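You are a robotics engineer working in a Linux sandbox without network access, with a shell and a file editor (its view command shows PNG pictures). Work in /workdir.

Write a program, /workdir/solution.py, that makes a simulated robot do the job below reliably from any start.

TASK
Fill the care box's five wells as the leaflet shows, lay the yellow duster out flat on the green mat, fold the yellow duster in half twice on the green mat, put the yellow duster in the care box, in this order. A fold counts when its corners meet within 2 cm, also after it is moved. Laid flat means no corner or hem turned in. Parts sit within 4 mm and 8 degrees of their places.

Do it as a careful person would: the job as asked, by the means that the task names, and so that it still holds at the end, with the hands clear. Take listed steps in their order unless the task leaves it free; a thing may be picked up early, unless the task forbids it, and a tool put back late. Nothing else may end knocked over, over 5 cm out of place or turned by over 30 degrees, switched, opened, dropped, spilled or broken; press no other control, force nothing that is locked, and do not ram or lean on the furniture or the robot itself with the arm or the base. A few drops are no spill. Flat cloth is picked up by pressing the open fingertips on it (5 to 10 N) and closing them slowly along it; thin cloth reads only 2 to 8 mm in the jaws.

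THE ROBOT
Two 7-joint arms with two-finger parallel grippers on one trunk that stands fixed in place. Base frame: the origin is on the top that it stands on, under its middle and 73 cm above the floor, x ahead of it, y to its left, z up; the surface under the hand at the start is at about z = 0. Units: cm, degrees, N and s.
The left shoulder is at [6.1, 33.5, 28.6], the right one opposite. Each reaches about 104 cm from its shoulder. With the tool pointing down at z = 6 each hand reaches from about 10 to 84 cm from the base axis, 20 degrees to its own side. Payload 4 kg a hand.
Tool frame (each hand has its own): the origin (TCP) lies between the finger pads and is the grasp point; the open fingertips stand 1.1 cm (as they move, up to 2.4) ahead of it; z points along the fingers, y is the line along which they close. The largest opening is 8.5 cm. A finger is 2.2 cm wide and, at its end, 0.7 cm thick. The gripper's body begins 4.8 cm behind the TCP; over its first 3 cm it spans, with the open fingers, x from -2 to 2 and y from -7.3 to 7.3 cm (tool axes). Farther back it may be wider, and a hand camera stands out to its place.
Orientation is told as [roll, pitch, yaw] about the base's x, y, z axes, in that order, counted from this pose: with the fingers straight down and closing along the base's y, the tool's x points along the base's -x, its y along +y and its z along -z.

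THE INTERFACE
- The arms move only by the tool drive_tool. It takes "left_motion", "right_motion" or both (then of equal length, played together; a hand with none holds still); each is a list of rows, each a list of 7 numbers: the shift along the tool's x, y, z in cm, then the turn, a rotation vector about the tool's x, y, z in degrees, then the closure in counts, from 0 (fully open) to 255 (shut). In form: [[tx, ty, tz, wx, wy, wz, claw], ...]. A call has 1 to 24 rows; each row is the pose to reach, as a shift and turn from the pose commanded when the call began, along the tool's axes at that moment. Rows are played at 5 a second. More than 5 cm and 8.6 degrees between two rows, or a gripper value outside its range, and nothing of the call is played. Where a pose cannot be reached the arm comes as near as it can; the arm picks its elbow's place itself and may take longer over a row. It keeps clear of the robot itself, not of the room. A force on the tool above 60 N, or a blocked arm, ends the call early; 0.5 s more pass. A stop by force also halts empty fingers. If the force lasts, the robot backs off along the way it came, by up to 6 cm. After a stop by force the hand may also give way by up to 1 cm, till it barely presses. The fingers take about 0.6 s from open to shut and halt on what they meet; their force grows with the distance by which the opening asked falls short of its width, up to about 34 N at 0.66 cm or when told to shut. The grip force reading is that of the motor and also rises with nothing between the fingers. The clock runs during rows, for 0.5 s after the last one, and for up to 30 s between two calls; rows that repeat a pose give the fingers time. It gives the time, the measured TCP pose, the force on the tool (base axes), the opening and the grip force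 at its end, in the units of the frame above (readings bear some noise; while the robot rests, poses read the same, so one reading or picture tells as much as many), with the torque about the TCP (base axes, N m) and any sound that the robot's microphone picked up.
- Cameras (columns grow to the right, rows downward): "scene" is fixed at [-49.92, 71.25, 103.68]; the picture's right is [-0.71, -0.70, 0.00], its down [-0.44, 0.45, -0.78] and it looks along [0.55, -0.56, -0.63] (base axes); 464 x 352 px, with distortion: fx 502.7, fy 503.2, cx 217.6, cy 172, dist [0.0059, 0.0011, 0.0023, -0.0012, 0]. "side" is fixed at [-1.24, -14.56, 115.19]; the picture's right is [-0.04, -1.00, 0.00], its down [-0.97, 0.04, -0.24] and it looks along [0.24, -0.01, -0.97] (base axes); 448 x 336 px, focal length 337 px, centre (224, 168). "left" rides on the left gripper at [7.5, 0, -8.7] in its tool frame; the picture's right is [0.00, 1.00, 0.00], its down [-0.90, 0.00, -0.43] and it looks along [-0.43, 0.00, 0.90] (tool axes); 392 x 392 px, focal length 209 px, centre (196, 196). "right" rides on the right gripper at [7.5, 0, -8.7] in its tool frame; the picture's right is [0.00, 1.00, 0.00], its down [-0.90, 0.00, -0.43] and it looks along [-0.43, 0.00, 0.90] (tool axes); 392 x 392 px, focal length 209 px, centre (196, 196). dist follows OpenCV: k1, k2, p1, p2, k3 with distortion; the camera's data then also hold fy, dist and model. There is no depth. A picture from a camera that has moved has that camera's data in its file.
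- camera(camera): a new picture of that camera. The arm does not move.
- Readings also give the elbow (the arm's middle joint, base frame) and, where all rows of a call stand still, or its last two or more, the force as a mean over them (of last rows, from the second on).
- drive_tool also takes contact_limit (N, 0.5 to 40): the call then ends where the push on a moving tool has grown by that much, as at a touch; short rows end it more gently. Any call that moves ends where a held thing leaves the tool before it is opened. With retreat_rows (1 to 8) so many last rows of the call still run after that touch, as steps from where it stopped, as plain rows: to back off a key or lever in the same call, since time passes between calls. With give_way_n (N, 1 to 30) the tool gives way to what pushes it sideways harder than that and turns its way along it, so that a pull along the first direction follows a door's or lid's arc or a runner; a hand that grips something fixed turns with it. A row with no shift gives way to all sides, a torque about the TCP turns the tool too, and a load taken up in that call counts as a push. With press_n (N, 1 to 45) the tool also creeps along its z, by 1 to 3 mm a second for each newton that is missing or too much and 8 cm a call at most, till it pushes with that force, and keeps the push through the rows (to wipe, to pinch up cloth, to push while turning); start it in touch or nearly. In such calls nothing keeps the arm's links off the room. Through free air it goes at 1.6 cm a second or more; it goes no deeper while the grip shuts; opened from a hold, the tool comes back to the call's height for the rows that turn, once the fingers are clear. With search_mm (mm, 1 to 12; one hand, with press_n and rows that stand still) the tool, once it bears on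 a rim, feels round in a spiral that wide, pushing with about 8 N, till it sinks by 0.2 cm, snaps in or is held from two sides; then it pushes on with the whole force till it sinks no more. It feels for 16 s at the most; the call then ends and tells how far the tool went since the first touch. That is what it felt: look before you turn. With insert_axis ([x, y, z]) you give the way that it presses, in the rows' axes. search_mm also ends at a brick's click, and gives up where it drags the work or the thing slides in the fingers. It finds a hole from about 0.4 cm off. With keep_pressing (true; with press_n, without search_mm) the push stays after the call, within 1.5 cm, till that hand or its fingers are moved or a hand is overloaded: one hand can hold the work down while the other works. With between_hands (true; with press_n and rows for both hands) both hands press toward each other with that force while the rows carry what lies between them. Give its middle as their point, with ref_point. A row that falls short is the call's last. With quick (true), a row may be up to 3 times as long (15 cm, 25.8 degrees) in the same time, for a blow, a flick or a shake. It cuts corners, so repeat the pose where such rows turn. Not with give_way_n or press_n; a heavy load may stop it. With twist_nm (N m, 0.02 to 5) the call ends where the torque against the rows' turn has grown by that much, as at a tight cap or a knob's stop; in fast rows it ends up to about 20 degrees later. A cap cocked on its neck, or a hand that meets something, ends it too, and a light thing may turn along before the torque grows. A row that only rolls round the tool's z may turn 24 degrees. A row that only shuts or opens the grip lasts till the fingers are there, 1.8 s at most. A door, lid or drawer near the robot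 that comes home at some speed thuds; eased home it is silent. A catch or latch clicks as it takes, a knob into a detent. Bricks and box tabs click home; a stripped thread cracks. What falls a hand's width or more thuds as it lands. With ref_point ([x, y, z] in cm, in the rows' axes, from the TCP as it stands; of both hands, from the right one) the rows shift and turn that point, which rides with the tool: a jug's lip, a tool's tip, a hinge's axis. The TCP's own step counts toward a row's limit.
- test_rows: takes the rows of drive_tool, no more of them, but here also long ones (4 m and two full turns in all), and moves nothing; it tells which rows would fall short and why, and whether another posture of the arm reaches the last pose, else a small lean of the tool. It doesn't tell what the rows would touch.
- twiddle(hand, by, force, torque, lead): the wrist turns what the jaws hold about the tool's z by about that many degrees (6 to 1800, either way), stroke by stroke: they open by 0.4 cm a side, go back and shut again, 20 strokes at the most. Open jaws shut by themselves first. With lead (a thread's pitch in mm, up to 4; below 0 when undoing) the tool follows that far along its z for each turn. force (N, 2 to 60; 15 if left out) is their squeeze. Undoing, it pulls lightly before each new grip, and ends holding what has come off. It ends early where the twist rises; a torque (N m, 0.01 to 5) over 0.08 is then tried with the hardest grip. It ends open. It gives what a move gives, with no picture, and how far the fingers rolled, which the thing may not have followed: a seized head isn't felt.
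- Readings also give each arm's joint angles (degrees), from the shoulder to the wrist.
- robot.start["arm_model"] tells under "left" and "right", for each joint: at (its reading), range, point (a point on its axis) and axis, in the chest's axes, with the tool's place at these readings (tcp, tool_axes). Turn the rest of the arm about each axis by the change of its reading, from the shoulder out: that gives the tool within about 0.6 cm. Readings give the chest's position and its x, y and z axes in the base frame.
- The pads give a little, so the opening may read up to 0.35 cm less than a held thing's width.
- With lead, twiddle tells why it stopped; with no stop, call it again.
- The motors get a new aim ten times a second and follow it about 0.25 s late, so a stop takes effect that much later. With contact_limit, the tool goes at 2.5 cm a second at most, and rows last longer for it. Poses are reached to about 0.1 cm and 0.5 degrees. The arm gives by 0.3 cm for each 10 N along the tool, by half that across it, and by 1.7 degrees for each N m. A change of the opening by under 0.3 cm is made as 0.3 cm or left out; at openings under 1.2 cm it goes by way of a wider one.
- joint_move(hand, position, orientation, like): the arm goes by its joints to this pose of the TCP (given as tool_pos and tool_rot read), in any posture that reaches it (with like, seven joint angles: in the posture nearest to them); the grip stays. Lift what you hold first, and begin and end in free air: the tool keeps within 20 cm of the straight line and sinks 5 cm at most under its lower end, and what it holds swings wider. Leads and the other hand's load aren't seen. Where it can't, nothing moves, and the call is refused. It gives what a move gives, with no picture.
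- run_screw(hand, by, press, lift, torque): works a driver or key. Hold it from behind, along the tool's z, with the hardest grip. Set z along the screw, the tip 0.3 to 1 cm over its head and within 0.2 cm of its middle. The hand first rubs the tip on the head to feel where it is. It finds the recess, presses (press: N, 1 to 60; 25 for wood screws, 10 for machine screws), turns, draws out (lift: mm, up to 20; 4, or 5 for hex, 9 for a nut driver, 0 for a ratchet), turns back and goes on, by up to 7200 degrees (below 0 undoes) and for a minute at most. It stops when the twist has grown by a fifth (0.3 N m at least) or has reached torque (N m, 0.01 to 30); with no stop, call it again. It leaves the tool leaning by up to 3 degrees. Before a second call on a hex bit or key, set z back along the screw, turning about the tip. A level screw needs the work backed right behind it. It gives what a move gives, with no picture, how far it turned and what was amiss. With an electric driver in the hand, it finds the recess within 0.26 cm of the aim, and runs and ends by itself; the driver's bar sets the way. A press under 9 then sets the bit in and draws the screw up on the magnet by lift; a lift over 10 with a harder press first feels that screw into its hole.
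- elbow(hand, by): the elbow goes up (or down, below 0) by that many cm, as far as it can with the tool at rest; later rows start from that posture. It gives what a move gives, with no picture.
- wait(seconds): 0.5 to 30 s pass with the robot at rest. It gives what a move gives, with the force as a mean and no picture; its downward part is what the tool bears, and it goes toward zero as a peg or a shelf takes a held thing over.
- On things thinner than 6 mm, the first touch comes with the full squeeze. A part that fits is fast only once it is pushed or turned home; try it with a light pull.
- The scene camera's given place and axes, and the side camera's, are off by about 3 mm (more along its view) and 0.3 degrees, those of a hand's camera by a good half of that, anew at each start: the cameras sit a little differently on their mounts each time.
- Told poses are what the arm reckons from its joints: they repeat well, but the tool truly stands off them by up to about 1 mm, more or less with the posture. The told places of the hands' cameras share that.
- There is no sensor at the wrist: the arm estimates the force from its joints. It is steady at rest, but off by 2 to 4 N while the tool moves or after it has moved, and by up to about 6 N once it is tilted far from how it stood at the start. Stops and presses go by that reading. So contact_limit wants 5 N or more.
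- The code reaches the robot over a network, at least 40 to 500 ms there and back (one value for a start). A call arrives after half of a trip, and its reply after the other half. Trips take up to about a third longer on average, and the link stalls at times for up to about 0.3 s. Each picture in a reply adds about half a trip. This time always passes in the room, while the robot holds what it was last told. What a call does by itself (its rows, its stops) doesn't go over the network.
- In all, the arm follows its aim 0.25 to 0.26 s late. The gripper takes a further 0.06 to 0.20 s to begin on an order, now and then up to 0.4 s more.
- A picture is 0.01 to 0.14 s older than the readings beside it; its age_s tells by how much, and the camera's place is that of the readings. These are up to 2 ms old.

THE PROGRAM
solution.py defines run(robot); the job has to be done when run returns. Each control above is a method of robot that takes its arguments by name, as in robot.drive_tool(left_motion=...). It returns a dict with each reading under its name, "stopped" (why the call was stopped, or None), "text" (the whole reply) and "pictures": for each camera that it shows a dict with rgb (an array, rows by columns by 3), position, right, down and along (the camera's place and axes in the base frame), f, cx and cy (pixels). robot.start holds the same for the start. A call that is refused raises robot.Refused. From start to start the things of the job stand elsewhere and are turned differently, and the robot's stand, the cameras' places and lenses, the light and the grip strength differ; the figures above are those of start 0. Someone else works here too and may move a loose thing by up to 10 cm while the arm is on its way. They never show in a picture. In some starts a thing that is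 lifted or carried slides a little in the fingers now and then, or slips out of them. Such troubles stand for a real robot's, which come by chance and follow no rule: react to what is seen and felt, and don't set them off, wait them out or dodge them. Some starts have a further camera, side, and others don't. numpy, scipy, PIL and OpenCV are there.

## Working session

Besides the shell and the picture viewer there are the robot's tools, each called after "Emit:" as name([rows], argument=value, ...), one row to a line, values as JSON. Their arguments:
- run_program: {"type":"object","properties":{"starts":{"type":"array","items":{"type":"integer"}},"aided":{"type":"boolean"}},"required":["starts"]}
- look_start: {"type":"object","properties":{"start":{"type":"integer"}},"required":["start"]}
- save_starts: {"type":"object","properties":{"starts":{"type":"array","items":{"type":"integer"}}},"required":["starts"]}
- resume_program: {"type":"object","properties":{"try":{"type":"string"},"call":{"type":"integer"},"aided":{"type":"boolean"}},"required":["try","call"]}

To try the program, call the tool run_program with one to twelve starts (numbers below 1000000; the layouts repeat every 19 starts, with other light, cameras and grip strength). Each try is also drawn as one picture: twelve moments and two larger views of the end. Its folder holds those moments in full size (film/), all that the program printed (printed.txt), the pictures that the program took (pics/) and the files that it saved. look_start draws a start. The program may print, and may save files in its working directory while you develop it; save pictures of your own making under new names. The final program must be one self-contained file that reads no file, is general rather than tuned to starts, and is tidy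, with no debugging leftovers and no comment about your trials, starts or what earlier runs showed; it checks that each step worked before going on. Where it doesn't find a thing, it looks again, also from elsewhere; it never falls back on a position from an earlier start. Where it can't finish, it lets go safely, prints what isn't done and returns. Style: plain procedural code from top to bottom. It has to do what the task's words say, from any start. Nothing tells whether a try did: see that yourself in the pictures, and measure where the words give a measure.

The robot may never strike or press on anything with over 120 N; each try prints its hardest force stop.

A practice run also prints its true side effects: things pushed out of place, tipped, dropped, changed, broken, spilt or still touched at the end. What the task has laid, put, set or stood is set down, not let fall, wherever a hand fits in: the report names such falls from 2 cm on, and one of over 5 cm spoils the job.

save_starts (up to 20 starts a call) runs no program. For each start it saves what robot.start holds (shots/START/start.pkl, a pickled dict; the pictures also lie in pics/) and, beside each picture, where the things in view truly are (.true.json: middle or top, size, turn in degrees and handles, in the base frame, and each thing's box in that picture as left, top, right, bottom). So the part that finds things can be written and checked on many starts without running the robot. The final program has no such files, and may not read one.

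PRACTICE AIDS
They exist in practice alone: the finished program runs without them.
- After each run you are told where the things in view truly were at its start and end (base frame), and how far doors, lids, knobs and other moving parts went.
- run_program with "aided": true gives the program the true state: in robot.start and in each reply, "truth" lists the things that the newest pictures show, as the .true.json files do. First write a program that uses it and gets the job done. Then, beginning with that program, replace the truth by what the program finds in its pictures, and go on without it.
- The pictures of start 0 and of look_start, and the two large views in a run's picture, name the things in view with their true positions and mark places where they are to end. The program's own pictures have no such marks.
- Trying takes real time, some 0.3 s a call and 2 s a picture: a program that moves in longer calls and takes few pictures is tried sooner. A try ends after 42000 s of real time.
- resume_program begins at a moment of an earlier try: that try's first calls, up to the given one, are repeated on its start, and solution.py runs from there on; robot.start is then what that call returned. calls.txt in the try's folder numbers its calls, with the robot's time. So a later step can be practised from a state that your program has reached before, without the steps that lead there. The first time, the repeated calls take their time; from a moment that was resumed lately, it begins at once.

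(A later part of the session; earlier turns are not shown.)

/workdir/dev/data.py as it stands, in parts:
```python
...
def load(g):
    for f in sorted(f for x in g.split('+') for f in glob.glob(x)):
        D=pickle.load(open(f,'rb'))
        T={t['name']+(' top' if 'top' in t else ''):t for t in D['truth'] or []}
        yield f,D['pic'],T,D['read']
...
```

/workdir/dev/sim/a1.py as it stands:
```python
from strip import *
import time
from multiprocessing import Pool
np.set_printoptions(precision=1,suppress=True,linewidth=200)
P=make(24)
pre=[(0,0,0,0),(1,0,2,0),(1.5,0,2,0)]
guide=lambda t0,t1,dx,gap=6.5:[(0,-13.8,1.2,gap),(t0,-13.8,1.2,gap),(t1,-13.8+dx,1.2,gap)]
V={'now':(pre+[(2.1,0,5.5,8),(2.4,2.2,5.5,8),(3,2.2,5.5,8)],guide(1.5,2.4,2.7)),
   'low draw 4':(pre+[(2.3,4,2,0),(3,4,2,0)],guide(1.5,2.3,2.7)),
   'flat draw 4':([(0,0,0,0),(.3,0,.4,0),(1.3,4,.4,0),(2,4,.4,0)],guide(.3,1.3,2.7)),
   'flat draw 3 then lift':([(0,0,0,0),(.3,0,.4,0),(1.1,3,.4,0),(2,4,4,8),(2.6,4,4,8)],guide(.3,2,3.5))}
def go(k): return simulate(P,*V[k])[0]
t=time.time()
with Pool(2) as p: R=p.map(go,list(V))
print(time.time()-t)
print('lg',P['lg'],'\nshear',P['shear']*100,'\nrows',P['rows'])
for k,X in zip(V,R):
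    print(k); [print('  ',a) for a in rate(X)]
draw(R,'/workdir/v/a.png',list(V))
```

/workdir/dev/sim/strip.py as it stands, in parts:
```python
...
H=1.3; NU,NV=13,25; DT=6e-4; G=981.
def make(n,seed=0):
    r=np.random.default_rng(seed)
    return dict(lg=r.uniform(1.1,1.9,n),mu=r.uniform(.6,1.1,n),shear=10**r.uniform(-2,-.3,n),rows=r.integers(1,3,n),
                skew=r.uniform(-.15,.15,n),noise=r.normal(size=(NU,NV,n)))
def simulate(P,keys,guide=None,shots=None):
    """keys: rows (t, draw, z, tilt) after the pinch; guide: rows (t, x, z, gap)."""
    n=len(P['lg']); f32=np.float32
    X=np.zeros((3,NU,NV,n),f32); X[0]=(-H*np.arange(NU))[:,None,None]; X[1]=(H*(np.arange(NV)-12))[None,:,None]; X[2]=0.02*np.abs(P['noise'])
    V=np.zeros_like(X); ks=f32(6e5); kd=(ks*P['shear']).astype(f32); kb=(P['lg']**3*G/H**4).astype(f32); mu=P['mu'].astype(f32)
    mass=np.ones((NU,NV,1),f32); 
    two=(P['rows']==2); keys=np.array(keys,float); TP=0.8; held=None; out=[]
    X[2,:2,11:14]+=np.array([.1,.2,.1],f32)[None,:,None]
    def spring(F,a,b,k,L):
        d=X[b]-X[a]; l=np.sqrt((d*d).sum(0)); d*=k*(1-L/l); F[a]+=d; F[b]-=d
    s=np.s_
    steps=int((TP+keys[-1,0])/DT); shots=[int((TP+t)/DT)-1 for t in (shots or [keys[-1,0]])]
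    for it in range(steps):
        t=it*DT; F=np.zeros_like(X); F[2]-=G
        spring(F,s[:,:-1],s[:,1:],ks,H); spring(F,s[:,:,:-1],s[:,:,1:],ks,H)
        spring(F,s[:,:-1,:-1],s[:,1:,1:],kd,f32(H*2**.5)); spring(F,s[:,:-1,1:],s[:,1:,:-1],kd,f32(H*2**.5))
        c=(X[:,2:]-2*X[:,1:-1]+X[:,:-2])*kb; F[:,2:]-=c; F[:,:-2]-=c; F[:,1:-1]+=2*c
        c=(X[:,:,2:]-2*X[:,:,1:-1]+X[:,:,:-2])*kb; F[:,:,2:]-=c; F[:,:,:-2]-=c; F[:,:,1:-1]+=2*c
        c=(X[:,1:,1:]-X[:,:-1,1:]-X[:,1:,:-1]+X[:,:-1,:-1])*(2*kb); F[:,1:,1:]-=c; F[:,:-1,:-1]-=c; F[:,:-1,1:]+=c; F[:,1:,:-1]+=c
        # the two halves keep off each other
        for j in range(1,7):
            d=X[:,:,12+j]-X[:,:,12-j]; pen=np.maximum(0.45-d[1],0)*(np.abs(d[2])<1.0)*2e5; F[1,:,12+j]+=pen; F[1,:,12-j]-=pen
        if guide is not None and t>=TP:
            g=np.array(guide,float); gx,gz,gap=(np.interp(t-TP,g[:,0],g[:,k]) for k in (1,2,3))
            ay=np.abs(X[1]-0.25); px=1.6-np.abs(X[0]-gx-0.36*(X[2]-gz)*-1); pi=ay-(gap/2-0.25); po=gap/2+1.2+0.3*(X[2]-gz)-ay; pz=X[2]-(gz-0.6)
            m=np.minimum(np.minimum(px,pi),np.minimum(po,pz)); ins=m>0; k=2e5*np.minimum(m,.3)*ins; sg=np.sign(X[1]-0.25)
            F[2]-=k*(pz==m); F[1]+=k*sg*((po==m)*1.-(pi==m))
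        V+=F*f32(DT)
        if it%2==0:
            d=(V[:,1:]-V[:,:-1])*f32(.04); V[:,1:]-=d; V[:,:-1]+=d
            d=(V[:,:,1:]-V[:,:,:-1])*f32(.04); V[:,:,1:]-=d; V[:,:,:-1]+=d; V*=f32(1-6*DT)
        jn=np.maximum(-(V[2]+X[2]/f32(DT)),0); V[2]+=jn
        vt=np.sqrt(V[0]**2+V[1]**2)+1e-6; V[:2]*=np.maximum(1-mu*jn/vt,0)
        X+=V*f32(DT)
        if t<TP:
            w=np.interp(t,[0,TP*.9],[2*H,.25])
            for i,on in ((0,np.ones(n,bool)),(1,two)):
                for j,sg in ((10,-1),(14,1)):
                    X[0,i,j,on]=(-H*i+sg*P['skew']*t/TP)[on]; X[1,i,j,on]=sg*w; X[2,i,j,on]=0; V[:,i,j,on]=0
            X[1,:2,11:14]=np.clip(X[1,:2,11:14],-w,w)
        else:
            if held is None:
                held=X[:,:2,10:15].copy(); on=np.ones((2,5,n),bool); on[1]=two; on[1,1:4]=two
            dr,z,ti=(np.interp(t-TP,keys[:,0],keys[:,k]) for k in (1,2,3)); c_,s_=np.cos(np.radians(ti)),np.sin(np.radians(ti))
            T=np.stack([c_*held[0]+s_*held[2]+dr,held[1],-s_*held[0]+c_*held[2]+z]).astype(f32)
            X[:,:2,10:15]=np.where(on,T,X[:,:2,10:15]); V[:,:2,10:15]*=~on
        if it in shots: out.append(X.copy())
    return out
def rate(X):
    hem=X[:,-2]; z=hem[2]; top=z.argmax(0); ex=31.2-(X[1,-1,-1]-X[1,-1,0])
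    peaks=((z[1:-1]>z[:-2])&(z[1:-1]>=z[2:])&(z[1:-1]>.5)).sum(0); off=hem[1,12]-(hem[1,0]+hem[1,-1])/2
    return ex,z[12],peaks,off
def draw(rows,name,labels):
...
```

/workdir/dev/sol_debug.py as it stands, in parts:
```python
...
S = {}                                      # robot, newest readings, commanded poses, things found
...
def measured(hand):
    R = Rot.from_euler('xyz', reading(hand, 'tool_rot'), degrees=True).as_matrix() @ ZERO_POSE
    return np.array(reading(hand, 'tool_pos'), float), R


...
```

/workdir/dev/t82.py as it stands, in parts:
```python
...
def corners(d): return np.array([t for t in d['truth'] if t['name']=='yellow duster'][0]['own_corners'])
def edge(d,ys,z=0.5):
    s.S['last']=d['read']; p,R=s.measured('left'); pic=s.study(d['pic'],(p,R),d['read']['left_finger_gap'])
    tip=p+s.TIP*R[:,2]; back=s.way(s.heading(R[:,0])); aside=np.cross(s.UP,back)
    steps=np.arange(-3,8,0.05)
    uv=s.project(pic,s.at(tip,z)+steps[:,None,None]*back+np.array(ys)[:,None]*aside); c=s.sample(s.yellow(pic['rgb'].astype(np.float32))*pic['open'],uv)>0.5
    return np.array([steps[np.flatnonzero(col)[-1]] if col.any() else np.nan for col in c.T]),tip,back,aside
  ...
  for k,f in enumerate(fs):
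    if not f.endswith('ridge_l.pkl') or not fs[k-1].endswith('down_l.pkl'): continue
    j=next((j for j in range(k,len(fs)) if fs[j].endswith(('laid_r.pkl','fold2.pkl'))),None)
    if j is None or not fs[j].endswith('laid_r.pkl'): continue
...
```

View /workdir/v/a.png

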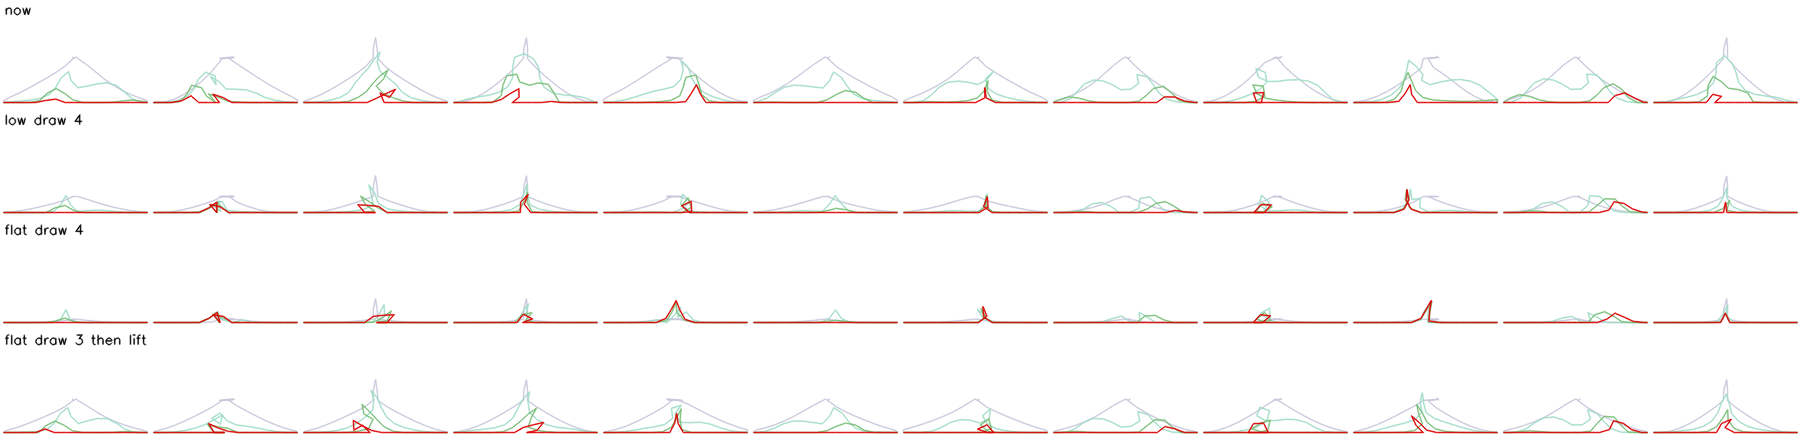

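```bash
cd /workdir/dev/sim; python3 - <<'E'
t=open('strip.py').read()
t=t.replace("lg=r.uniform(1.1,1.9,n),mu=r.uniform(.6,1.1,n),shear=10**r.uniform(-2,-.3,n)","lg=r.uniform(*LG,n),mu=r.uniform(.5,1.1,n),shear=10**r.uniform(*SH,n)")
t=t.replace("def make(n,seed=0):","def make(n,seed=0,LG=(1.4,2.4),SH=(-1,0)):")
t=t.replace("c=(X[:,:,2:]-2*X[:,:,1:-1]+X[:,:,:-2])*kb;","c=(X[:,:,2:]-2*X[:,:,1:-1]+X[:,:,:-2]); q=(c*c).sum(0)/f32(4*H*H); c*=kb*(1+q+4*q*q*q);")
t=t.replace("np.array([.1,.2,.1],f32)","np.array([.1,.2,.1],f32)").replace("            X[1,:2,11:14]=np.clip","            if t<.25: V[2,:2,11:14]+=f32(2500*DT)*np.array([1,2,1],f32)[None,:,None]\n            X[1,:2,11:14]=np.clip")
t=t.replace("DT=6e-4","DT=5e-4")
open('strip.py','w').write(t)
E
sed -i 's/P=make(24)/P=make(24); o=np.argsort(P["lg"]); o=np.r_[o[::2],o[1::2]]; P={k:v[...,o] for k,v in P.items()}/' a1.py; OMP_NUM_THREADS=1 python3 a1.py
```

```text
8.776086330413818
lg [1.4 1.4 1.4 1.6 1.7 1.9 2.  2.  2.1 2.2 2.3 2.3 1.4 1.4 1.5 1.7 1.8 1.9 2.  2.1 2.1 2.2 2.3 2.3] 
shear [11.3 23.2 61.2 38.  15.8 47.  21.7 84.6 14.1 75.2 25.4 11.4 17.4 15.8 12.7 68.  87.5 28.2 12.1 42.6 12.3 17.  19.9 62.6] 
rows [2 1 1 1 1 2 1 2 1 1 2 1 2 2 2 1 1 2 1 1 1 1 2 2]
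now
   [5.5 4.6 5.2 4.4 4.  5.2 3.7 5.6 3.  3.8 4.7 2.9 5.9 5.8 5.6 4.4 4.1 4.8 3.3 3.3 3.4 3.1 4.7 5.2]
   [4.3 3.5 3.9 3.6 3.7 5.  3.8 5.3 3.5 4.1 4.7 3.6 4.5 4.5 4.7 3.8 3.9 4.6 3.6 3.7 3.8 3.6 4.7 5.2]
   [1 1 1 1 1 1 1 1 1 1 1 1 1 1 1 1 1 1 1 1 1 1 1 1]
   [ 0.4 -0.1 -0.   0.   0.  -0.1  0.1  0.3  0.1 -0.1 -0.1  0.   1.   0.9  0.1 -0.   0.1 -0.2 -0.   0.   0.1  0.1 -0.1  0.2]
low draw 4
   [5.1 4.6 5.3 4.3 4.1 4.6 3.7 4.9 2.7 3.8 4.  2.8 5.7 5.6 5.4 4.2 4.  4.  3.3 3.  3.5 2.9 4.1 4.5]
   [2.8 2.8 3.2 3.  3.2 3.7 3.3 3.8 2.9 3.6 3.8 3.2 3.2 3.1 3.4 3.2 3.2 3.3 3.3 3.2 3.5 3.2 3.9 4. ]
   [1 1 1 1 1 1 1 1 1 1 1 1 1 1 1 1 1 1 1 1 1 1 1 1]
   [ 0.2  0.1 -0.1  0.   0.1 -0.   0.1  0.1  0.  -0.1 -0.1  0.   0.3  0.3  0.1  0.1  0.1 -0.1 -0.  -0.   0.   0.1 -0.   0.1]
flat draw 4
   [4.5 4.1 4.9 3.8 3.7 3.8 3.4 4.2 2.3 3.5 3.4 2.4 5.2 5.1 4.8 3.8 3.5 3.1 2.9 2.4 3.2 2.6 3.5 3.9]
   [2.6 2.6 2.9 2.6 3.1 3.3 3.2 3.5 2.7 3.5 3.5 3.1 2.6 2.6 3.3 3.1 3.1 3.  3.1 2.9 3.3 3.  3.6 3.7]
   [1 1 1 1 1 1 1 1 1 1 1 1 1 1 1 1 1 1 1 1 1 1 1 1]
   [ 0.4 -0.2  0.1  0.1  0.1 -0.1  0.1  0.1  0.1 -0.1 -0.1  0.   0.4  0.4  0.   0.   0.1 -0.1 -0.  -0.   0.1  0.1 -0.   0.1]
flat draw 3 then lift
   [5.8 5.1 6.1 4.8 4.6 4.9 4.2 5.4 2.8 4.2 4.3 2.9 6.6 6.5 6.2 4.7 4.3 4.1 3.6 2.9 4.  3.1 4.4 4.9]
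   [3.8 3.6 3.9 3.6 3.6 4.7 3.9 5.1 3.3 4.3 4.6 3.6 4.2 4.2 4.3 3.8 3.8 4.3 3.7 3.5 3.9 3.6 4.6 5. ]
   [1 1 1 1 1 1 1 1 1 1 1 1 1 1 1 1 1 1 1 1 1 1 1 1]
   [ 0.4 -0.2 -0.   0.1  0.1 -0.1  0.1  0.3  0.1 -0.1 -0.1  0.   0.6  0.6  0.   0.   0.1 -0.2 -0.  -0.   0.1  0.1 -0.   0.2]
```

View /workdir/v/a.png

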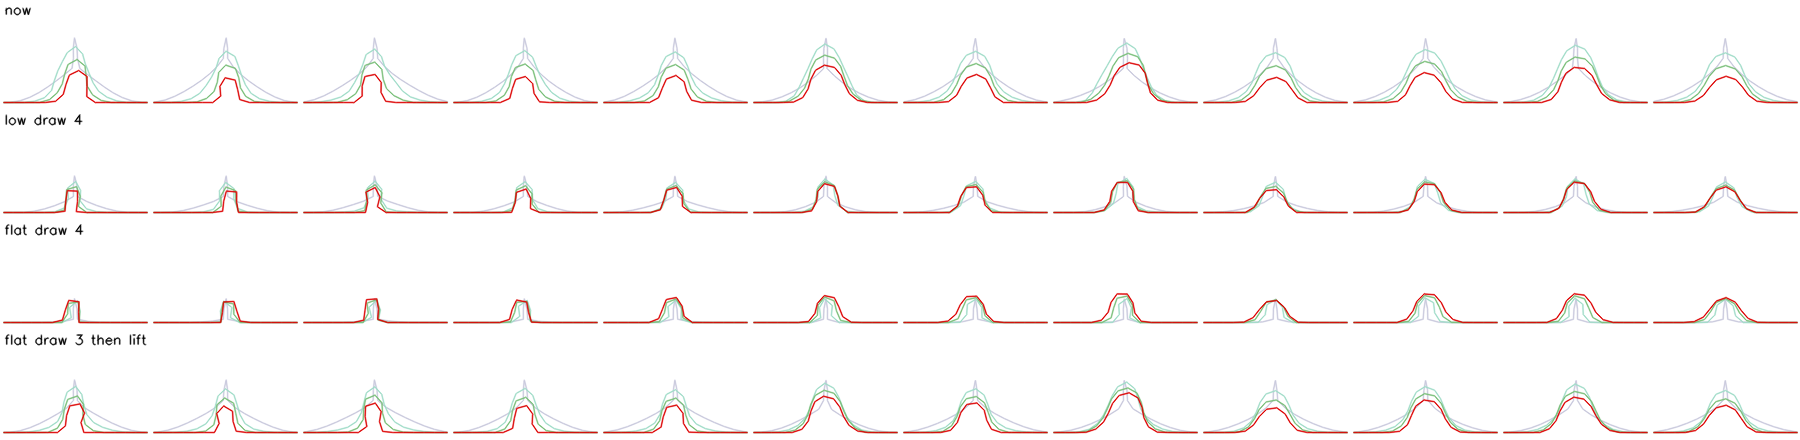

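```bash
cd /workdir/dev/sim; python3 - <<'E'
t=open('strip.py').read()
t=t.replace("skew=r.uniform(-.15,.15,n),","skew=r.uniform(-.4,.4,n),side=r.uniform(-.4,.4,n),back=r.uniform(0,.7,n),")
t=t.replace("X[0,i,j,on]=(-H*i+sg*P['skew']*t/TP)[on]; X[1,i,j,on]=sg*w;","X[0,i,j,on]=(-H*i+(sg*P['skew']-P['back'])*t/TP)[on]; X[1,i,j,on]=sg*w;")
t=t.replace("np.array([1,2,1],f32)[None,:,None]","(np.array([1,2,1],f32)[:,None]+np.array([-2,0,2],f32)[:,None]*P['side'].astype(f32))[None]")
open('strip.py','w').write(t)
E
cat > a2.py <<'E'
from strip import *
import time,sys
from multiprocessing import Pool
np.set_printoptions(precision=1,suppress=True,linewidth=200)
P=make(48,1,(0.9,1.4),(-.7,0)); o=np.argsort(P["lg"]); o=np.r_[o[::4],o[1::4],o[2::4],o[3::4]]; P={k:v[...,o] for k,v in P.items()}
pre=[(0,0,0,0),(1,0,2,0),(1.5,0,2,0)]
guide=lambda t0,t1,dx,gap=6.5:[(0,-13.8,1.2,gap),(t0,-13.8,1.2,gap),(t1,-13.8+dx,1.2,gap)]
V={'now':(pre+[(2.1,0,5.5,8),(2.4,2.2,5.5,8),(3,2.2,5.5,8)],guide(1.5,2.4,2.7)),
   'low draw 4':(pre+[(2.3,4,2,0),(3,4,2,0)],guide(1.5,2.3,2.7)),
   'flat draw 4':([(0,0,0,0),(.3,0,.4,0),(1.3,4,.4,0),(2,4,.4,0)],guide(.3,1.3,2.7)),
   'flat draw 3 then lift':([(0,0,0,0),(.3,0,.4,0),(1.1,3,.4,0),(2,4,4,8),(2.6,4,4,8)],guide(.3,2,3.5)),
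   'lift only 6.5':(pre+[(2.3,0,6.5,8),(3,0,6.5,8)],guide(1.5,2.3,1.5)),
   'now, tilt 25':(pre+[(2.1,0,5.5,25),(2.4,2.2,5.5,25),(3,2.2,5.5,25)],guide(1.5,2.4,2.7)),
   'tilt 20 first, z 3.5 draw 2.5':([(0,0,0,0),(.6,0,.8,20),(1.2,1.5,2,20),(2,2.5,3.5,20),(2.6,2.5,3.5,20)],guide(.6,2,2.7)),
   'draw 2 z 3.5':([(0,0,0,0),(.3,0,.4,0),(1,2,1.5,4),(1.6,2.5,3.5,8),(2.2,2.5,3.5,8)],guide(.3,1.6,2.5)),
   }
def go(k): return simulate(P,*V[k])[0]
if __name__=='__main__':
  t=time.time()
  with Pool(2) as p: R=p.map(go,list(V))
  print(time.time()-t)
  for k,X in zip(V,R):
    ex,z,pk,off=rate(X); print('%-32s excess %.1f+-%.1f height %.1f multi %d |off| %.2f  good %d'%(k,ex.mean(),ex.std(),np.median(z),(pk>1).sum(),np.abs(off).mean(),((np.abs(off)<.8)&(z>2)&(pk==1)).sum()))
  draw(R,'/workdir/v/a.png',list(V))
E
OMP_NUM_THREADS=1 python3 a2.py
```

```text
33.38333034515381
now                              excess 5.9+-0.8 height 2.5 multi 16 |off| 1.24  good 11
low draw 4                       excess 5.8+-0.5 height 1.7 multi 0 |off| 1.23  good 18
flat draw 4                      excess 5.2+-0.5 height 1.3 multi 2 |off| 1.34  good 13
flat draw 3 then lift            excess 6.8+-0.6 height 2.8 multi 4 |off| 1.72  good 15
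lift only 6.5                    excess 3.9+-0.6 height 2.8 multi 15 |off| 0.36  good 31
now, tilt 25                     excess 6.7+-1.3 height 1.8 multi 32 |off| 1.23  good 3
tilt 20 first, z 3.5 draw 2.5    excess 5.3+-0.8 height 0.6 multi 32 |off| 1.03  good 8
draw 2 z 3.5                     excess 4.8+-0.5 height 2.9 multi 0 |off| 0.81  good 25
```

View /workdir/v/a.png

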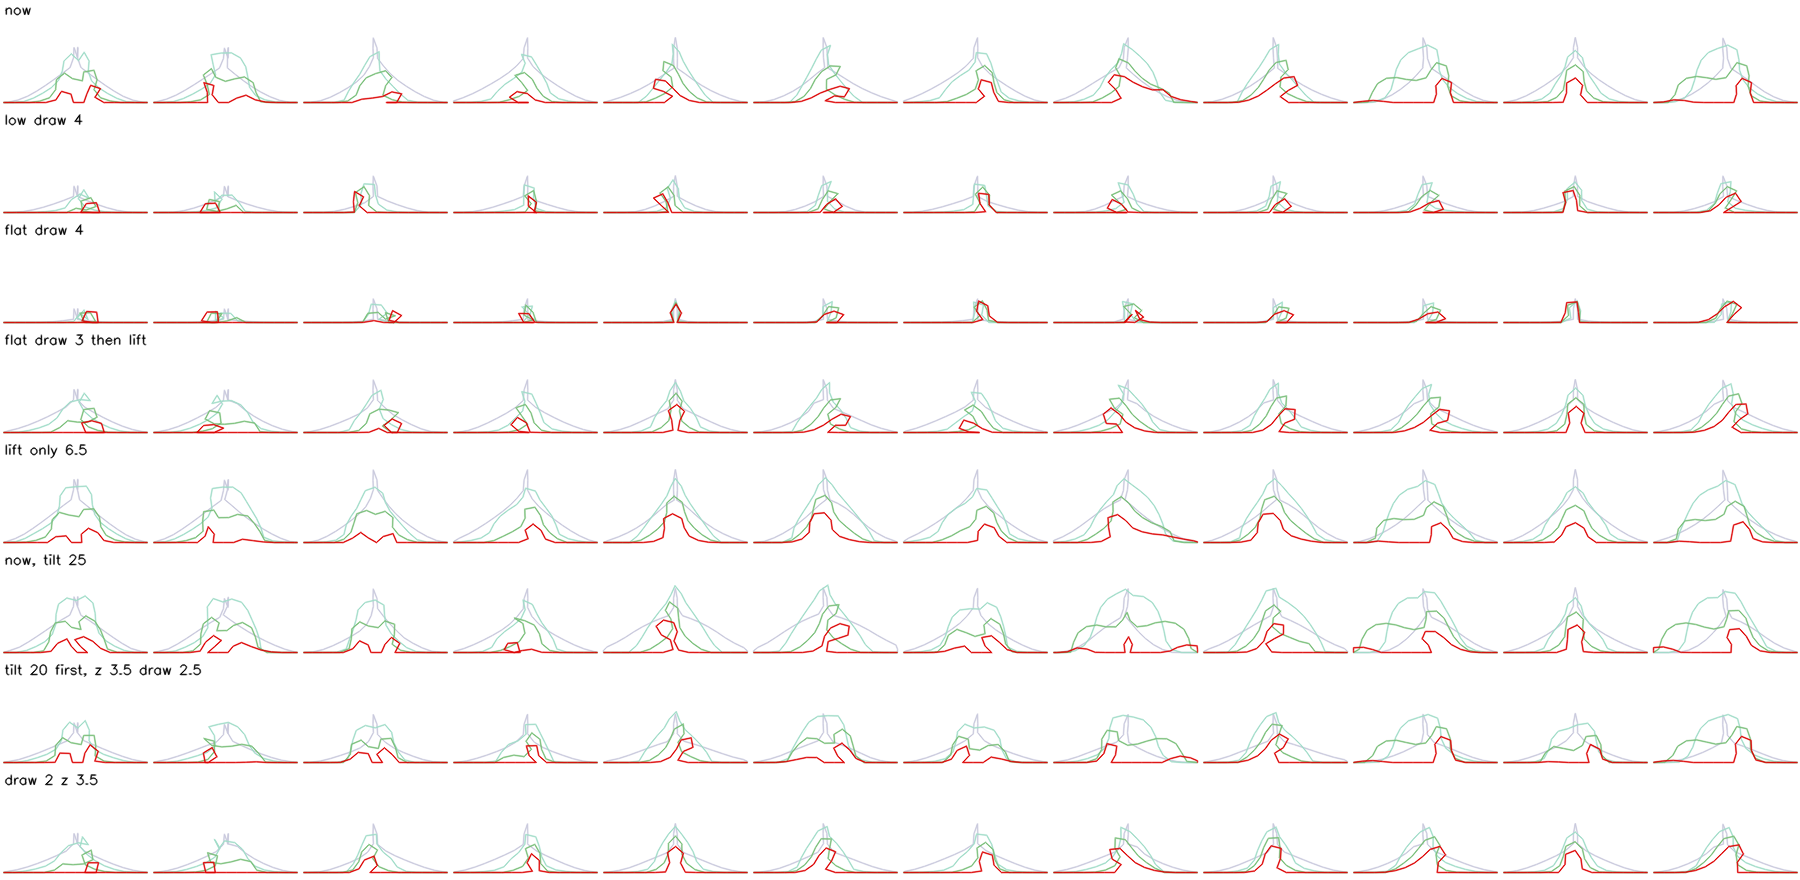

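```bash
cd /workdir/dev/sim; python3 - <<'E'
t=open('strip.py').read()
t=t.replace("ay=np.abs(X[1]-0.25);","gx=gx+(X[0,-1,7]+X[0,-1,17])/2; gy=P['gy']; ay=np.abs(X[1]-gy);").replace("sg=np.sign(X[1]-0.25)","sg=np.sign(X[1]-gy)")
t=t.replace("back=r.uniform(0,.7,n),","back=r.uniform(0,.7,n),gy=r.uniform(-.35,.35,n).astype(np.float32),")
t+='''
def judge(X,P):
    """After the right hand has shut: how unevenly the hem is held, and whether one single loop is between the jaws."""
    hem=X[:,-2]; z=hem[2]; y=hem[1]-P['gy']
    inside=(np.abs(y)<.7)&(z>.45); idx=np.arange(NV)[:,None]
    first=np.where(inside,idx,99).min(0); last=np.where(inside,idx,-1).max(0)
    uneven=np.abs(y[0]+y[-1]); peaks=((z[1:-1]>z[:-2])&(z[1:-1]>=z[2:])&(z[1:-1]>.6)).sum(0)
    good=(uneven<1.3)&(peaks==1)&(inside.sum(0)>=3)&(z[12]>1.9)&(z[12]>z.max(0)-.4)
    return good,uneven,peaks,z[12]
'''
open('strip.py','w').write(t)
E
cat > a3.py <<'E'
from strip import *
import time,sys,pickle
from multiprocessing import Pool
np.set_printoptions(precision=1,suppress=True,linewidth=200)
P=make(40,1,(0.95,1.45),(-.7,0)); o=np.argsort(P["lg"]); o=np.r_[o[::4],o[1::4],o[2::4],o[3::4]]; P={k:v[...,o] for k,v in P.items()}
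def path(v):
    d1,z1,t1,d2,z2,t2,gap,gz=v
    return ([(0,0,0,0),(.3,0,.3,0),(1.1,d1,z1,t1),(1.8,d2,z2,t2),(3.1,d2,z2,t2)],[(0,1.9,gz,gap),(2,1.9,gz,gap),(2.2,1.9,.7,gap),(2.9,1.9,.7,.9)])
def go(v,P=P):
    A,B=simulate(P,*path(v),shots=[2,3.1]); g,u,pk,z=judge(B,P)
    return g.mean(),np.median(u),(pk>1).mean(),np.median(z),rate(A)[0].mean(),A,B
if __name__=='__main__':
  r=np.random.default_rng(0)
  C=[(0,5.5,8,2.2,5.5,8,6.5,1.2),(2,1.5,4,2.5,3.5,8,6.5,1.2),(0,3,0,0,6.5,0,6.5,1.2),(0,5.5,-10,2.2,5.5,-10,6.5,1.2),(0,5.5,-20,2.2,5.5,-20,6.5,1.2),(2,1.5,-5,2.5,5.5,-15,6.5,1.2),(2,1.5,-5,2.5,5.5,-15,4,1.2),(0,5.5,8,2.2,5.5,8,4,1.2)]
  for _ in range(40):
    d1=r.uniform(0,3); t1=r.uniform(-25,5); C.append((d1,r.uniform(.4,4),t1,np.clip(d1+r.uniform(-1,2),0,4),r.uniform(3,8),t1+r.uniform(-15,15),r.uniform(3.5,6.5),r.uniform(.9,1.6)))
  t=time.time()
  with Pool(2) as p: R=p.map(go,C,1)
  print(time.time()-t); pickle.dump((C,R),open('r3.pkl','wb'))
  for k in sorted(range(len(C)),key=lambda k:-R[k][0]): print(k,np.array(C[k]),'good %.2f uneven %.2f multi %.2f z %.1f excess %.1f'%R[k][:5])
E
OMP_NUM_THREADS=1 python3 a3.py
```

```text
169.43281245231628
9 [  1.6   3.3   3.1   0.6   7.3 -10.9   5.7   1. ] good 0.90 uneven 0.29 multi 0.05 z 3.0 excess 4.4
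8 [  1.9   0.5 -16.9   1.    7.1  -4.5   5.3   1.4] good 0.88 uneven 0.32 multi 0.10 z 3.1 excess 4.6
39 [0.2 1.8 0.  0.2 8.  8.5 5.  1.2] good 0.88 uneven 0.20 multi 0.10 z 3.8 excess 5.9
43 [ 1.5  3.7 -2.4  1.9  7.3  3.7  4.4  1.4] good 0.88 uneven 0.21 multi 0.10 z 4.0 excess 6.5
38 [0.5 3.3 3.9 1.  7.1 7.  5.5 1.5] good 0.82 uneven 0.20 multi 0.12 z 3.7 excess 5.4
45 [0.4 2.9 3.  1.8 7.5 5.5 3.6 1.4] good 0.82 uneven 0.20 multi 0.15 z 4.0 excess 7.0
13 [  1.7   2.5 -15.3   1.7   5.   -3.6   4.2   1.3] good 0.80 uneven 0.29 multi 0.07 z 2.6 excess 3.6
34 [ 1.5  1.  -2.7  1.7  3.3  4.1  3.8  1.2] good 0.80 uneven 0.29 multi 0.05 z 2.3 excess 3.2
37 [ 1.5  0.7 -1.3  2.3  4.   7.9  5.   1.6] good 0.80 uneven 0.44 multi 0.07 z 2.8 excess 4.5
1 [2.  1.5 4.  2.5 3.5 8.  6.5 1.2] good 0.78 uneven 0.42 multi 0.03 z 2.8 excess 4.6
12 [ 0.4  2.3 -3.4  0.3  5.4  8.3  6.3  1.2] good 0.78 uneven 0.26 multi 0.07 z 2.8 excess 3.2
36 [  2.6   2.2  -6.    2.1   6.4 -11.4   5.6   1.2] good 0.78 uneven 0.39 multi 0.07 z 3.1 excess 4.9
2 [0.  3.  0.  0.  6.5 0.  6.5 1.2] good 0.75 uneven 0.25 multi 0.05 z 2.7 excess 3.4
3 [  0.    5.5 -10.    2.2   5.5 -10.    6.5   1.2] good 0.75 uneven 0.45 multi 0.07 z 2.9 excess 4.8
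19 [ 0.3  3.7 -3.1  2.2  3.1  7.8  6.4  1.6] good 0.75 uneven 0.39 multi 0.07 z 2.7 excess 4.0
20 [ 0.4  3.6  4.2  1.9  5.4 -3.8  5.9  1.5] good 0.75 uneven 0.39 multi 0.07 z 2.9 excess 4.6
25 [ 2.5  3.9 -6.2  2.6  5.8 -3.4  6.   1. ] good 0.75 uneven 0.31 multi 0.10 z 3.4 excess 5.3
26 [ 1.2  0.6  2.3  2.7  5.1 12.2  3.5  1.2] good 0.75 uneven 0.48 multi 0.12 z 3.7 excess 6.2
27 [  0.2   1.4  -5.4   1.3   7.7 -16.6   6.1   0.9] good 0.75 uneven 0.31 multi 0.10 z 3.0 excess 5.3
42 [ 0.4  3.4 -3.9  2.4  7.2 -6.2  6.4  1.6] good 0.75 uneven 0.32 multi 0.10 z 3.9 excess 6.5
21 [ 0.8  2.  -8.8  2.6  3.2 -1.9  5.3  0.9] good 0.72 uneven 0.34 multi 0.07 z 2.5 excess 4.0
5 [  2.    1.5  -5.    2.5   5.5 -15.    6.5   1.2] good 0.70 uneven 0.46 multi 0.05 z 2.8 excess 4.6
18 [  2.3   2.3 -10.1   3.6   5.1  -3.    5.6   1.6] good 0.70 uneven 0.33 multi 0.12 z 3.5 excess 6.0
24 [  0.4   2.5 -16.4   1.    7.  -14.5   4.4   1.2] good 0.70 uneven 0.37 multi 0.07 z 2.7 excess 4.2
46 [ 1.7  2.3 -0.2  3.1  8.  -4.7  4.   1.2] good 0.70 uneven 0.30 multi 0.12 z 4.2 excess 8.2
6 [  2.    1.5  -5.    2.5   5.5 -15.    4.    1.2] good 0.68 uneven 0.46 multi 0.10 z 2.7 excess 4.6
11 [  1.8   4.  -13.5   3.8   6.4  -9.    5.6   1.2] good 0.68 uneven 0.46 multi 0.12 z 3.8 excess 6.8
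16 [  0.9   1.1  -4.8   2.7   4.8 -16.7   5.4   1.5] good 0.68 uneven 0.38 multi 0.05 z 2.6 excess 4.4
23 [  1.    3.9 -12.1   1.7   4.3 -19.8   6.2   1.1] good 0.65 uneven 0.47 multi 0.03 z 2.1 excess 3.0
28 [  1.1   2.2 -12.1   3.1   6.9 -17.8   4.3   1.5] good 0.65 uneven 0.34 multi 0.12 z 3.3 excess 5.9
30 [ 2.   3.7  3.8  3.2  7.3 -3.8  3.9  1.4] good 0.65 uneven 0.32 multi 0.17 z 4.0 excess 7.8
7 [0.  5.5 8.  2.2 5.5 8.  4.  1.2] good 0.62 uneven 0.61 multi 0.28 z 3.3 excess 5.4
14 [  0.3   3.2  -0.    0.    7.4 -13.3   4.5   1. ] good 0.62 uneven 0.28 multi 0.05 z 2.7 excess 3.9
17 [ 1.3  2.2  3.6  1.6  6.1 18.5  6.3  1.2] good 0.62 uneven 0.23 multi 0.12 z 3.8 excess 6.0
31 [  2.1   1.8 -20.    3.9   5.8 -17.6   4.1   1.3] good 0.60 uneven 0.57 multi 0.15 z 3.1 excess 5.6
32 [  1.6   3.9 -22.3   2.3   3.  -14.2   6.4   1.3] good 0.60 uneven 0.48 multi 0.03 z 2.1 excess 2.9
35 [  2.6   3.7 -10.8   3.9   7.6 -22.    3.7   0.9] good 0.60 uneven 0.47 multi 0.17 z 3.6 excess 7.1
0 [0.  5.5 8.  2.2 5.5 8.  6.5 1.2] good 0.57 uneven 0.51 multi 0.30 z 3.5 excess 5.6
4 [  0.    5.5 -20.    2.2   5.5 -20.    6.5   1.2] good 0.57 uneven 0.41 multi 0.10 z 2.6 excess 4.2
47 [  2.3   2.5 -11.8   1.6   6.6 -18.4   4.1   1.5] good 0.57 uneven 0.44 multi 0.07 z 2.7 excess 4.2
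10 [  2.6   1.5  -8.8   2.9   3.1 -20.    5.5   1.4] good 0.55 uneven 0.43 multi 0.03 z 2.3 excess 3.8
29 [  2.6   1.6  -9.7   4.    4.6 -19.2   6.1   1.5] good 0.50 uneven 0.49 multi 0.07 z 2.3 excess 5.4
22 [  2.2   3.1 -24.5   2.7   7.6 -37.5   6.    0.9] good 0.47 uneven 0.56 multi 0.03 z 2.3 excess 5.0
40 [  2.6   3.  -22.4   4.    7.  -27.7   5.9   1.1] good 0.45 uneven 0.71 multi 0.10 z 2.5 excess 6.0
15 [  1.4   1.2  -1.1   0.5   5.  -10.2   3.8   1.3] good 0.40 uneven 0.28 multi 0.03 z 2.0 excess 2.3
44 [  1.7   1.8 -22.2   0.9   5.4 -24.3   4.8   1.3] good 0.15 uneven 0.49 multi 0.03 z 1.6 excess 2.4
33 [  1.    2.8 -19.4   0.5   5.9 -16.3   6.4   1. ] good 0.12 uneven 0.20 multi 0.10 z 1.9 excess 2.5
41 [  1.1   2.3 -12.5   0.4   5.  -27.5   5.7   1.5] good 0.03 uneven 0.58 multi 0.03 z 1.3 excess 1.8
```

```bash
cd /workdir; cat > dev/t83.py <<'E'
exec(open('dev/t82.py').read().split('rows=[]')[0])
rows=[]
for dd in sorted(d for p in sys.argv[1].split('+') for d in glob.glob('runs/'+p+'*')):
  fs=sorted(glob.glob(dd+'/p*.pkl'),key=lambda f:int(f.split('/p')[-1].split('_')[0]))
  for k,f in enumerate(fs):
    if not f.endswith('ridge_l.pkl') or not fs[k-1].endswith('down_l.pkl'): continue
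    j=next((j for j in range(k,len(fs)) if fs[j].endswith(('laid_r.pkl','fold2.pkl'))),None)
    if j is None or not fs[j].endswith('laid_r.pkl'): continue
    L=lambda i:pickle.load(open(fs[i],'rb'))
    d0,d1,d2,d3=L(k-1),L(k),L(k+1),L(j-1)
    if not d0['truth']: continue
    C=corners(L(j+1)); e=max(np.linalg.norm(u-v) for u in C for v in C)
    e0,tip,back,aside=edge(d0,[-1,0,1])
    C0=corners(d0); o=np.argsort((C0-tip)@aside); Rr,Ll=o[:2],o[2:]
    y=[((corners(d)-tip)@aside).mean() for d in (d0,d1,d2,d3)]
    x=[((corners(d)[Rr]-corners(d)[Ll])@back).mean() for d in (d0,d1,d2,d3)]
    s.S['last']=d3['read']; p,R=s.measured('right'); rt=p+s.TIP*R[:,2]
    diff=(C[Rr].mean(0)-C[Ll].mean(0))[:2]
    rows.append((y[1],'%-8s e %4.1f centre %s skew %s righthand y %.1f rel %.1f  top-bottom (x,y) %s  pairs %s'%(dd[5:].replace('_start',' '),e,np.array(y),np.array(x),(rt-tip)@aside,((corners(d3)-rt)@aside).mean(),diff,np.array([np.linalg.norm(np.subtract(*C[q])) for q in (Rr,Ll)]))))
for r in sorted(rows): print(r[1])
E
python3 dev/t83.py 05+06; grep -n "aside\|way(yaw + 90)" bak/s_0{44,46,47,50,56,66}/fold.py | grep "left" | cut -c1-200
```

```text
056 108  e  2.3 centre [-1.0 -1.5 -1.1 -1.2] skew [-0.4 -1.2 -2.5 -1.6] righthand y -0.3 rel -0.9  top-bottom (x,y) [-1.2  1.1]  pairs [ 1.3  0.5]
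067 132  e  3.9 centre [-0.7 -1.2 -1.8 -1.3] skew [ 1.7 -0.0  0.5 -0.1] righthand y -0.2 rel -1.0  top-bottom (x,y) [-0.7  0.0]  pairs [ 3.9  2.0]
067 127  e  5.7 centre [-0.9 -1.1 -1.2  0.4] skew [-0.4 -0.6 -2.0 -3.7] righthand y -0.3 rel 0.8  top-bottom (x,y) [-0.6 -2.6]  pairs [ 3.0  4.0]
066 108  e  3.9 centre [-0.7 -1.0 -0.8 -1.3] skew [-1.1 -1.8 -1.9 -1.5] righthand y -0.3 rel -1.0  top-bottom (x,y) [ 0.4  2.9]  pairs [ 1.3  0.3]
066 114  e  7.1 centre [-0.7 -1.0 -0.8  0.3] skew [-0.5 -1.4 -2.0 -3.3] righthand y -0.3 rel 0.6  top-bottom (x,y) [-3.1 -2.2]  pairs [ 2.8  5.7]
067 130  e  3.5 centre [-0.5 -0.8 -1.0 -1.3] skew [-0.7 -1.1 -1.8 -0.8] righthand y -0.2 rel -1.1  top-bottom (x,y) [ 0.8  2.1]  pairs [ 2.3  0.4]
061 116  e  1.6 centre [-0.8 -0.7 -0.8 -0.6] skew [ 0.4  0.5  0.1 -0.0] righthand y -0.4 rel -0.2  top-bottom (x,y) [-0.3 -0.8]  pairs [ 1.2  1.2]
056 116  e  3.7 centre [-1.0 -0.6 -0.6 -0.6] skew [-0.4  0.2 -0.0 -0.2] righthand y -0.3 rel -0.3  top-bottom (x,y) [ 0.8 -0.4]  pairs [ 2.8  2.6]
067 128  e  6.4 centre [-0.6 -0.6 -0.4 -1.3] skew [-0.1 -0.5 -1.4 -0.4] righthand y -0.3 rel -1.0  top-bottom (x,y) [ 3.6  0.2]  pairs [ 6.4  1.2]
066 120  e  6.4 centre [-0.7 -0.6 -0.4 -0.4] skew [-0.1  0.4 -0.7 -0.9] righthand y -0.2 rel -0.2  top-bottom (x,y) [ 2.5  0.7]  pairs [ 5.2  4.7]
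067 130  e  1.9 centre [-0.8 -0.5 -0.4 -0.7] skew [ 0.3  0.8  0.4  0.7] righthand y -0.2 rel -0.6  top-bottom (x,y) [ 0.2 -0.3]  pairs [ 1.2  1.2]
067 123  e  4.1 centre [-0.8 -0.4 -0.4 -1.7] skew [ 0.2  0.6  1.3  2.0] righthand y -0.3 rel -1.4  top-bottom (x,y) [ 0.6  2.3]  pairs [ 2.1  2.3]
067 126  e  5.3 centre [-0.7 -0.3  0.1  0.7] skew [-0.2  0.3  0.7 -0.2] righthand y -0.1 rel 0.8  top-bottom (x,y) [-2.7 -3.2]  pairs [ 1.2  2.3]
066 115  e  1.5 centre [-0.6 -0.2 -0.2 -0.4] skew [ 0.0  0.7  0.7  0.6] righthand y -0.3 rel -0.1  top-bottom (x,y) [ 0.6 -0.1]  pairs [ 1.1  1.0]
067 134  e  2.6 centre [-0.5 -0.2 -0.1  0.1] skew [ 0.4  1.1  0.5  0.2] righthand y -0.2 rel 0.3  top-bottom (x,y) [-0.6 -0.7]  pairs [ 2.4  1.1]
066 119  e  6.4 centre [-0.6 -0.2 -0.1 -1.3] skew [ 0.3  0.9  0.9  1.9] righthand y -0.3 rel -1.1  top-bottom (x,y) [ 2.0 -0.9]  pairs [ 6.4  1.6]
067 133  e  1.5 centre [-0.6 -0.2 -0.1 -0.8] skew [ 0.1  0.5  0.7  1.2] righthand y -0.3 rel -0.5  top-bottom (x,y) [ 0.2 -0.3]  pairs [ 0.8  1.5]
056 113  e  1.3 centre [-0.5 -0.2 -0.2  0.0] skew [ 0.6  1.5  1.2  0.9] righthand y -0.2 rel 0.3  top-bottom (x,y) [ 0.9 -0.2]  pairs [ 1.2  0.4]
056 110  e  1.0 centre [-0.6 -0.2 -0.3 -0.5] skew [ 0.1 -0.4 -0.4  0.2] righthand y -0.3 rel -0.2  top-bottom (x,y) [ 0.6 -0.1]  pairs [ 0.9  0.9]
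067 124  e  2.9 centre [-0.4 -0.2 -0.2 -0.4] skew [ 0.2  0.8  0.4 -0.4] righthand y -0.4 rel -0.1  top-bottom (x,y) [-0.7 -1.0]  pairs [ 1.5  1.9]
067 125  e  1.9 centre [-0.6 -0.2 -0.3 -0.2] skew [ 0.2  1.1  1.1  0.8] righthand y -0.2 rel 0.0  top-bottom (x,y) [ 0.2 -0.9]  pairs [ 1.5  1.2]
067 131  e  5.9 centre [-0.4 -0.2  0.0  0.0] skew [-0.6 -0.2 -0.4 -0.5] righthand y -0.2 rel 0.2  top-bottom (x,y) [-0.4 -3.2]  pairs [ 5.5  1.6]
066 121  e  3.8 centre [-0.6 -0.1  0.2 -1.1] skew [-0.2 -0.1 -0.3  0.9] righthand y -0.2 rel -0.8  top-bottom (x,y) [ 2.9  1.7]  pairs [ 0.9  1.2]
067 131  e  2.3 centre [-0.4 -0.1  0.1  0.1] skew [-0.5 -0.2 -0.4 -0.2] righthand y -0.1 rel 0.2  top-bottom (x,y) [ 1.0  0.0]  pairs [ 1.5  1.7]
056 109  e  1.6 centre [-0.2 -0.1  0.0 -0.3] skew [-0.6 -0.2 -0.0  0.2] righthand y -0.2 rel -0.1  top-bottom (x,y) [ 0.2 -0.5]  pairs [ 1.6  0.6]
066 107  e  1.8 centre [-0.5 -0.0  0.2 -0.4] skew [-0.9 -0.7 -0.6 -0.2] righthand y -0.2 rel -0.1  top-bottom (x,y) [ 0.1 -0.5]  pairs [ 1.8  0.9]
067 129  e  2.1 centre [-0.2  0.1  0.1 -0.6] skew [-0.0  0.3  0.4  1.0] righthand y -0.1 rel -0.5  top-bottom (x,y) [ 0.8 -0.2]  pairs [ 2.1  1.8]
056 107  e  6.4 centre [-0.3  0.1 -0.3  0.4] skew [-0.6  3.0  5.7  4.0] righthand y -0.3 rel 0.7  top-bottom (x,y) [ 4.7 -1.9]  pairs [ 5.0  2.8]
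bak/s_044/fold.py:73:        left, right = at(left + (draw + 0.4) * back, 3), at(middle + 1.8 * back + V['shift'] * way(yaw + 90), V['low'])
bak/s_046/fold.py:61:    left, right, axes = at(far - V['inset'] * back + aside, 0.5), at(near + 1.8 * back + aside, 1.2), downward(yaw + 180, -20)
bak/s_047/fold.py:61:    left, right, axes = at(far - V['inset'] * back + aside, 0.5), at(near + 1.8 * back + aside, 1.2), downward(yaw + 180, -20)
bak/s_050/fold.py:61:    left, right, axes = at(far - V['inset'] * back + aside, 0.5), at(near + 1.8 * back + aside, 1.2), downward(yaw + 180, -20)
bak/s_056/fold.py:81:    left, right = at(far - 1.25 * back + 0.65 * aside, 0.5), at(near + 1.8 * back + 0.4 * aside, 1.2)
bak/s_066/fold.py:81:    left, right = at(far - 1.25 * back + 0.65 * aside, 0.5), at(near + 1.8 * back + 0.4 * aside, 1.2)
```

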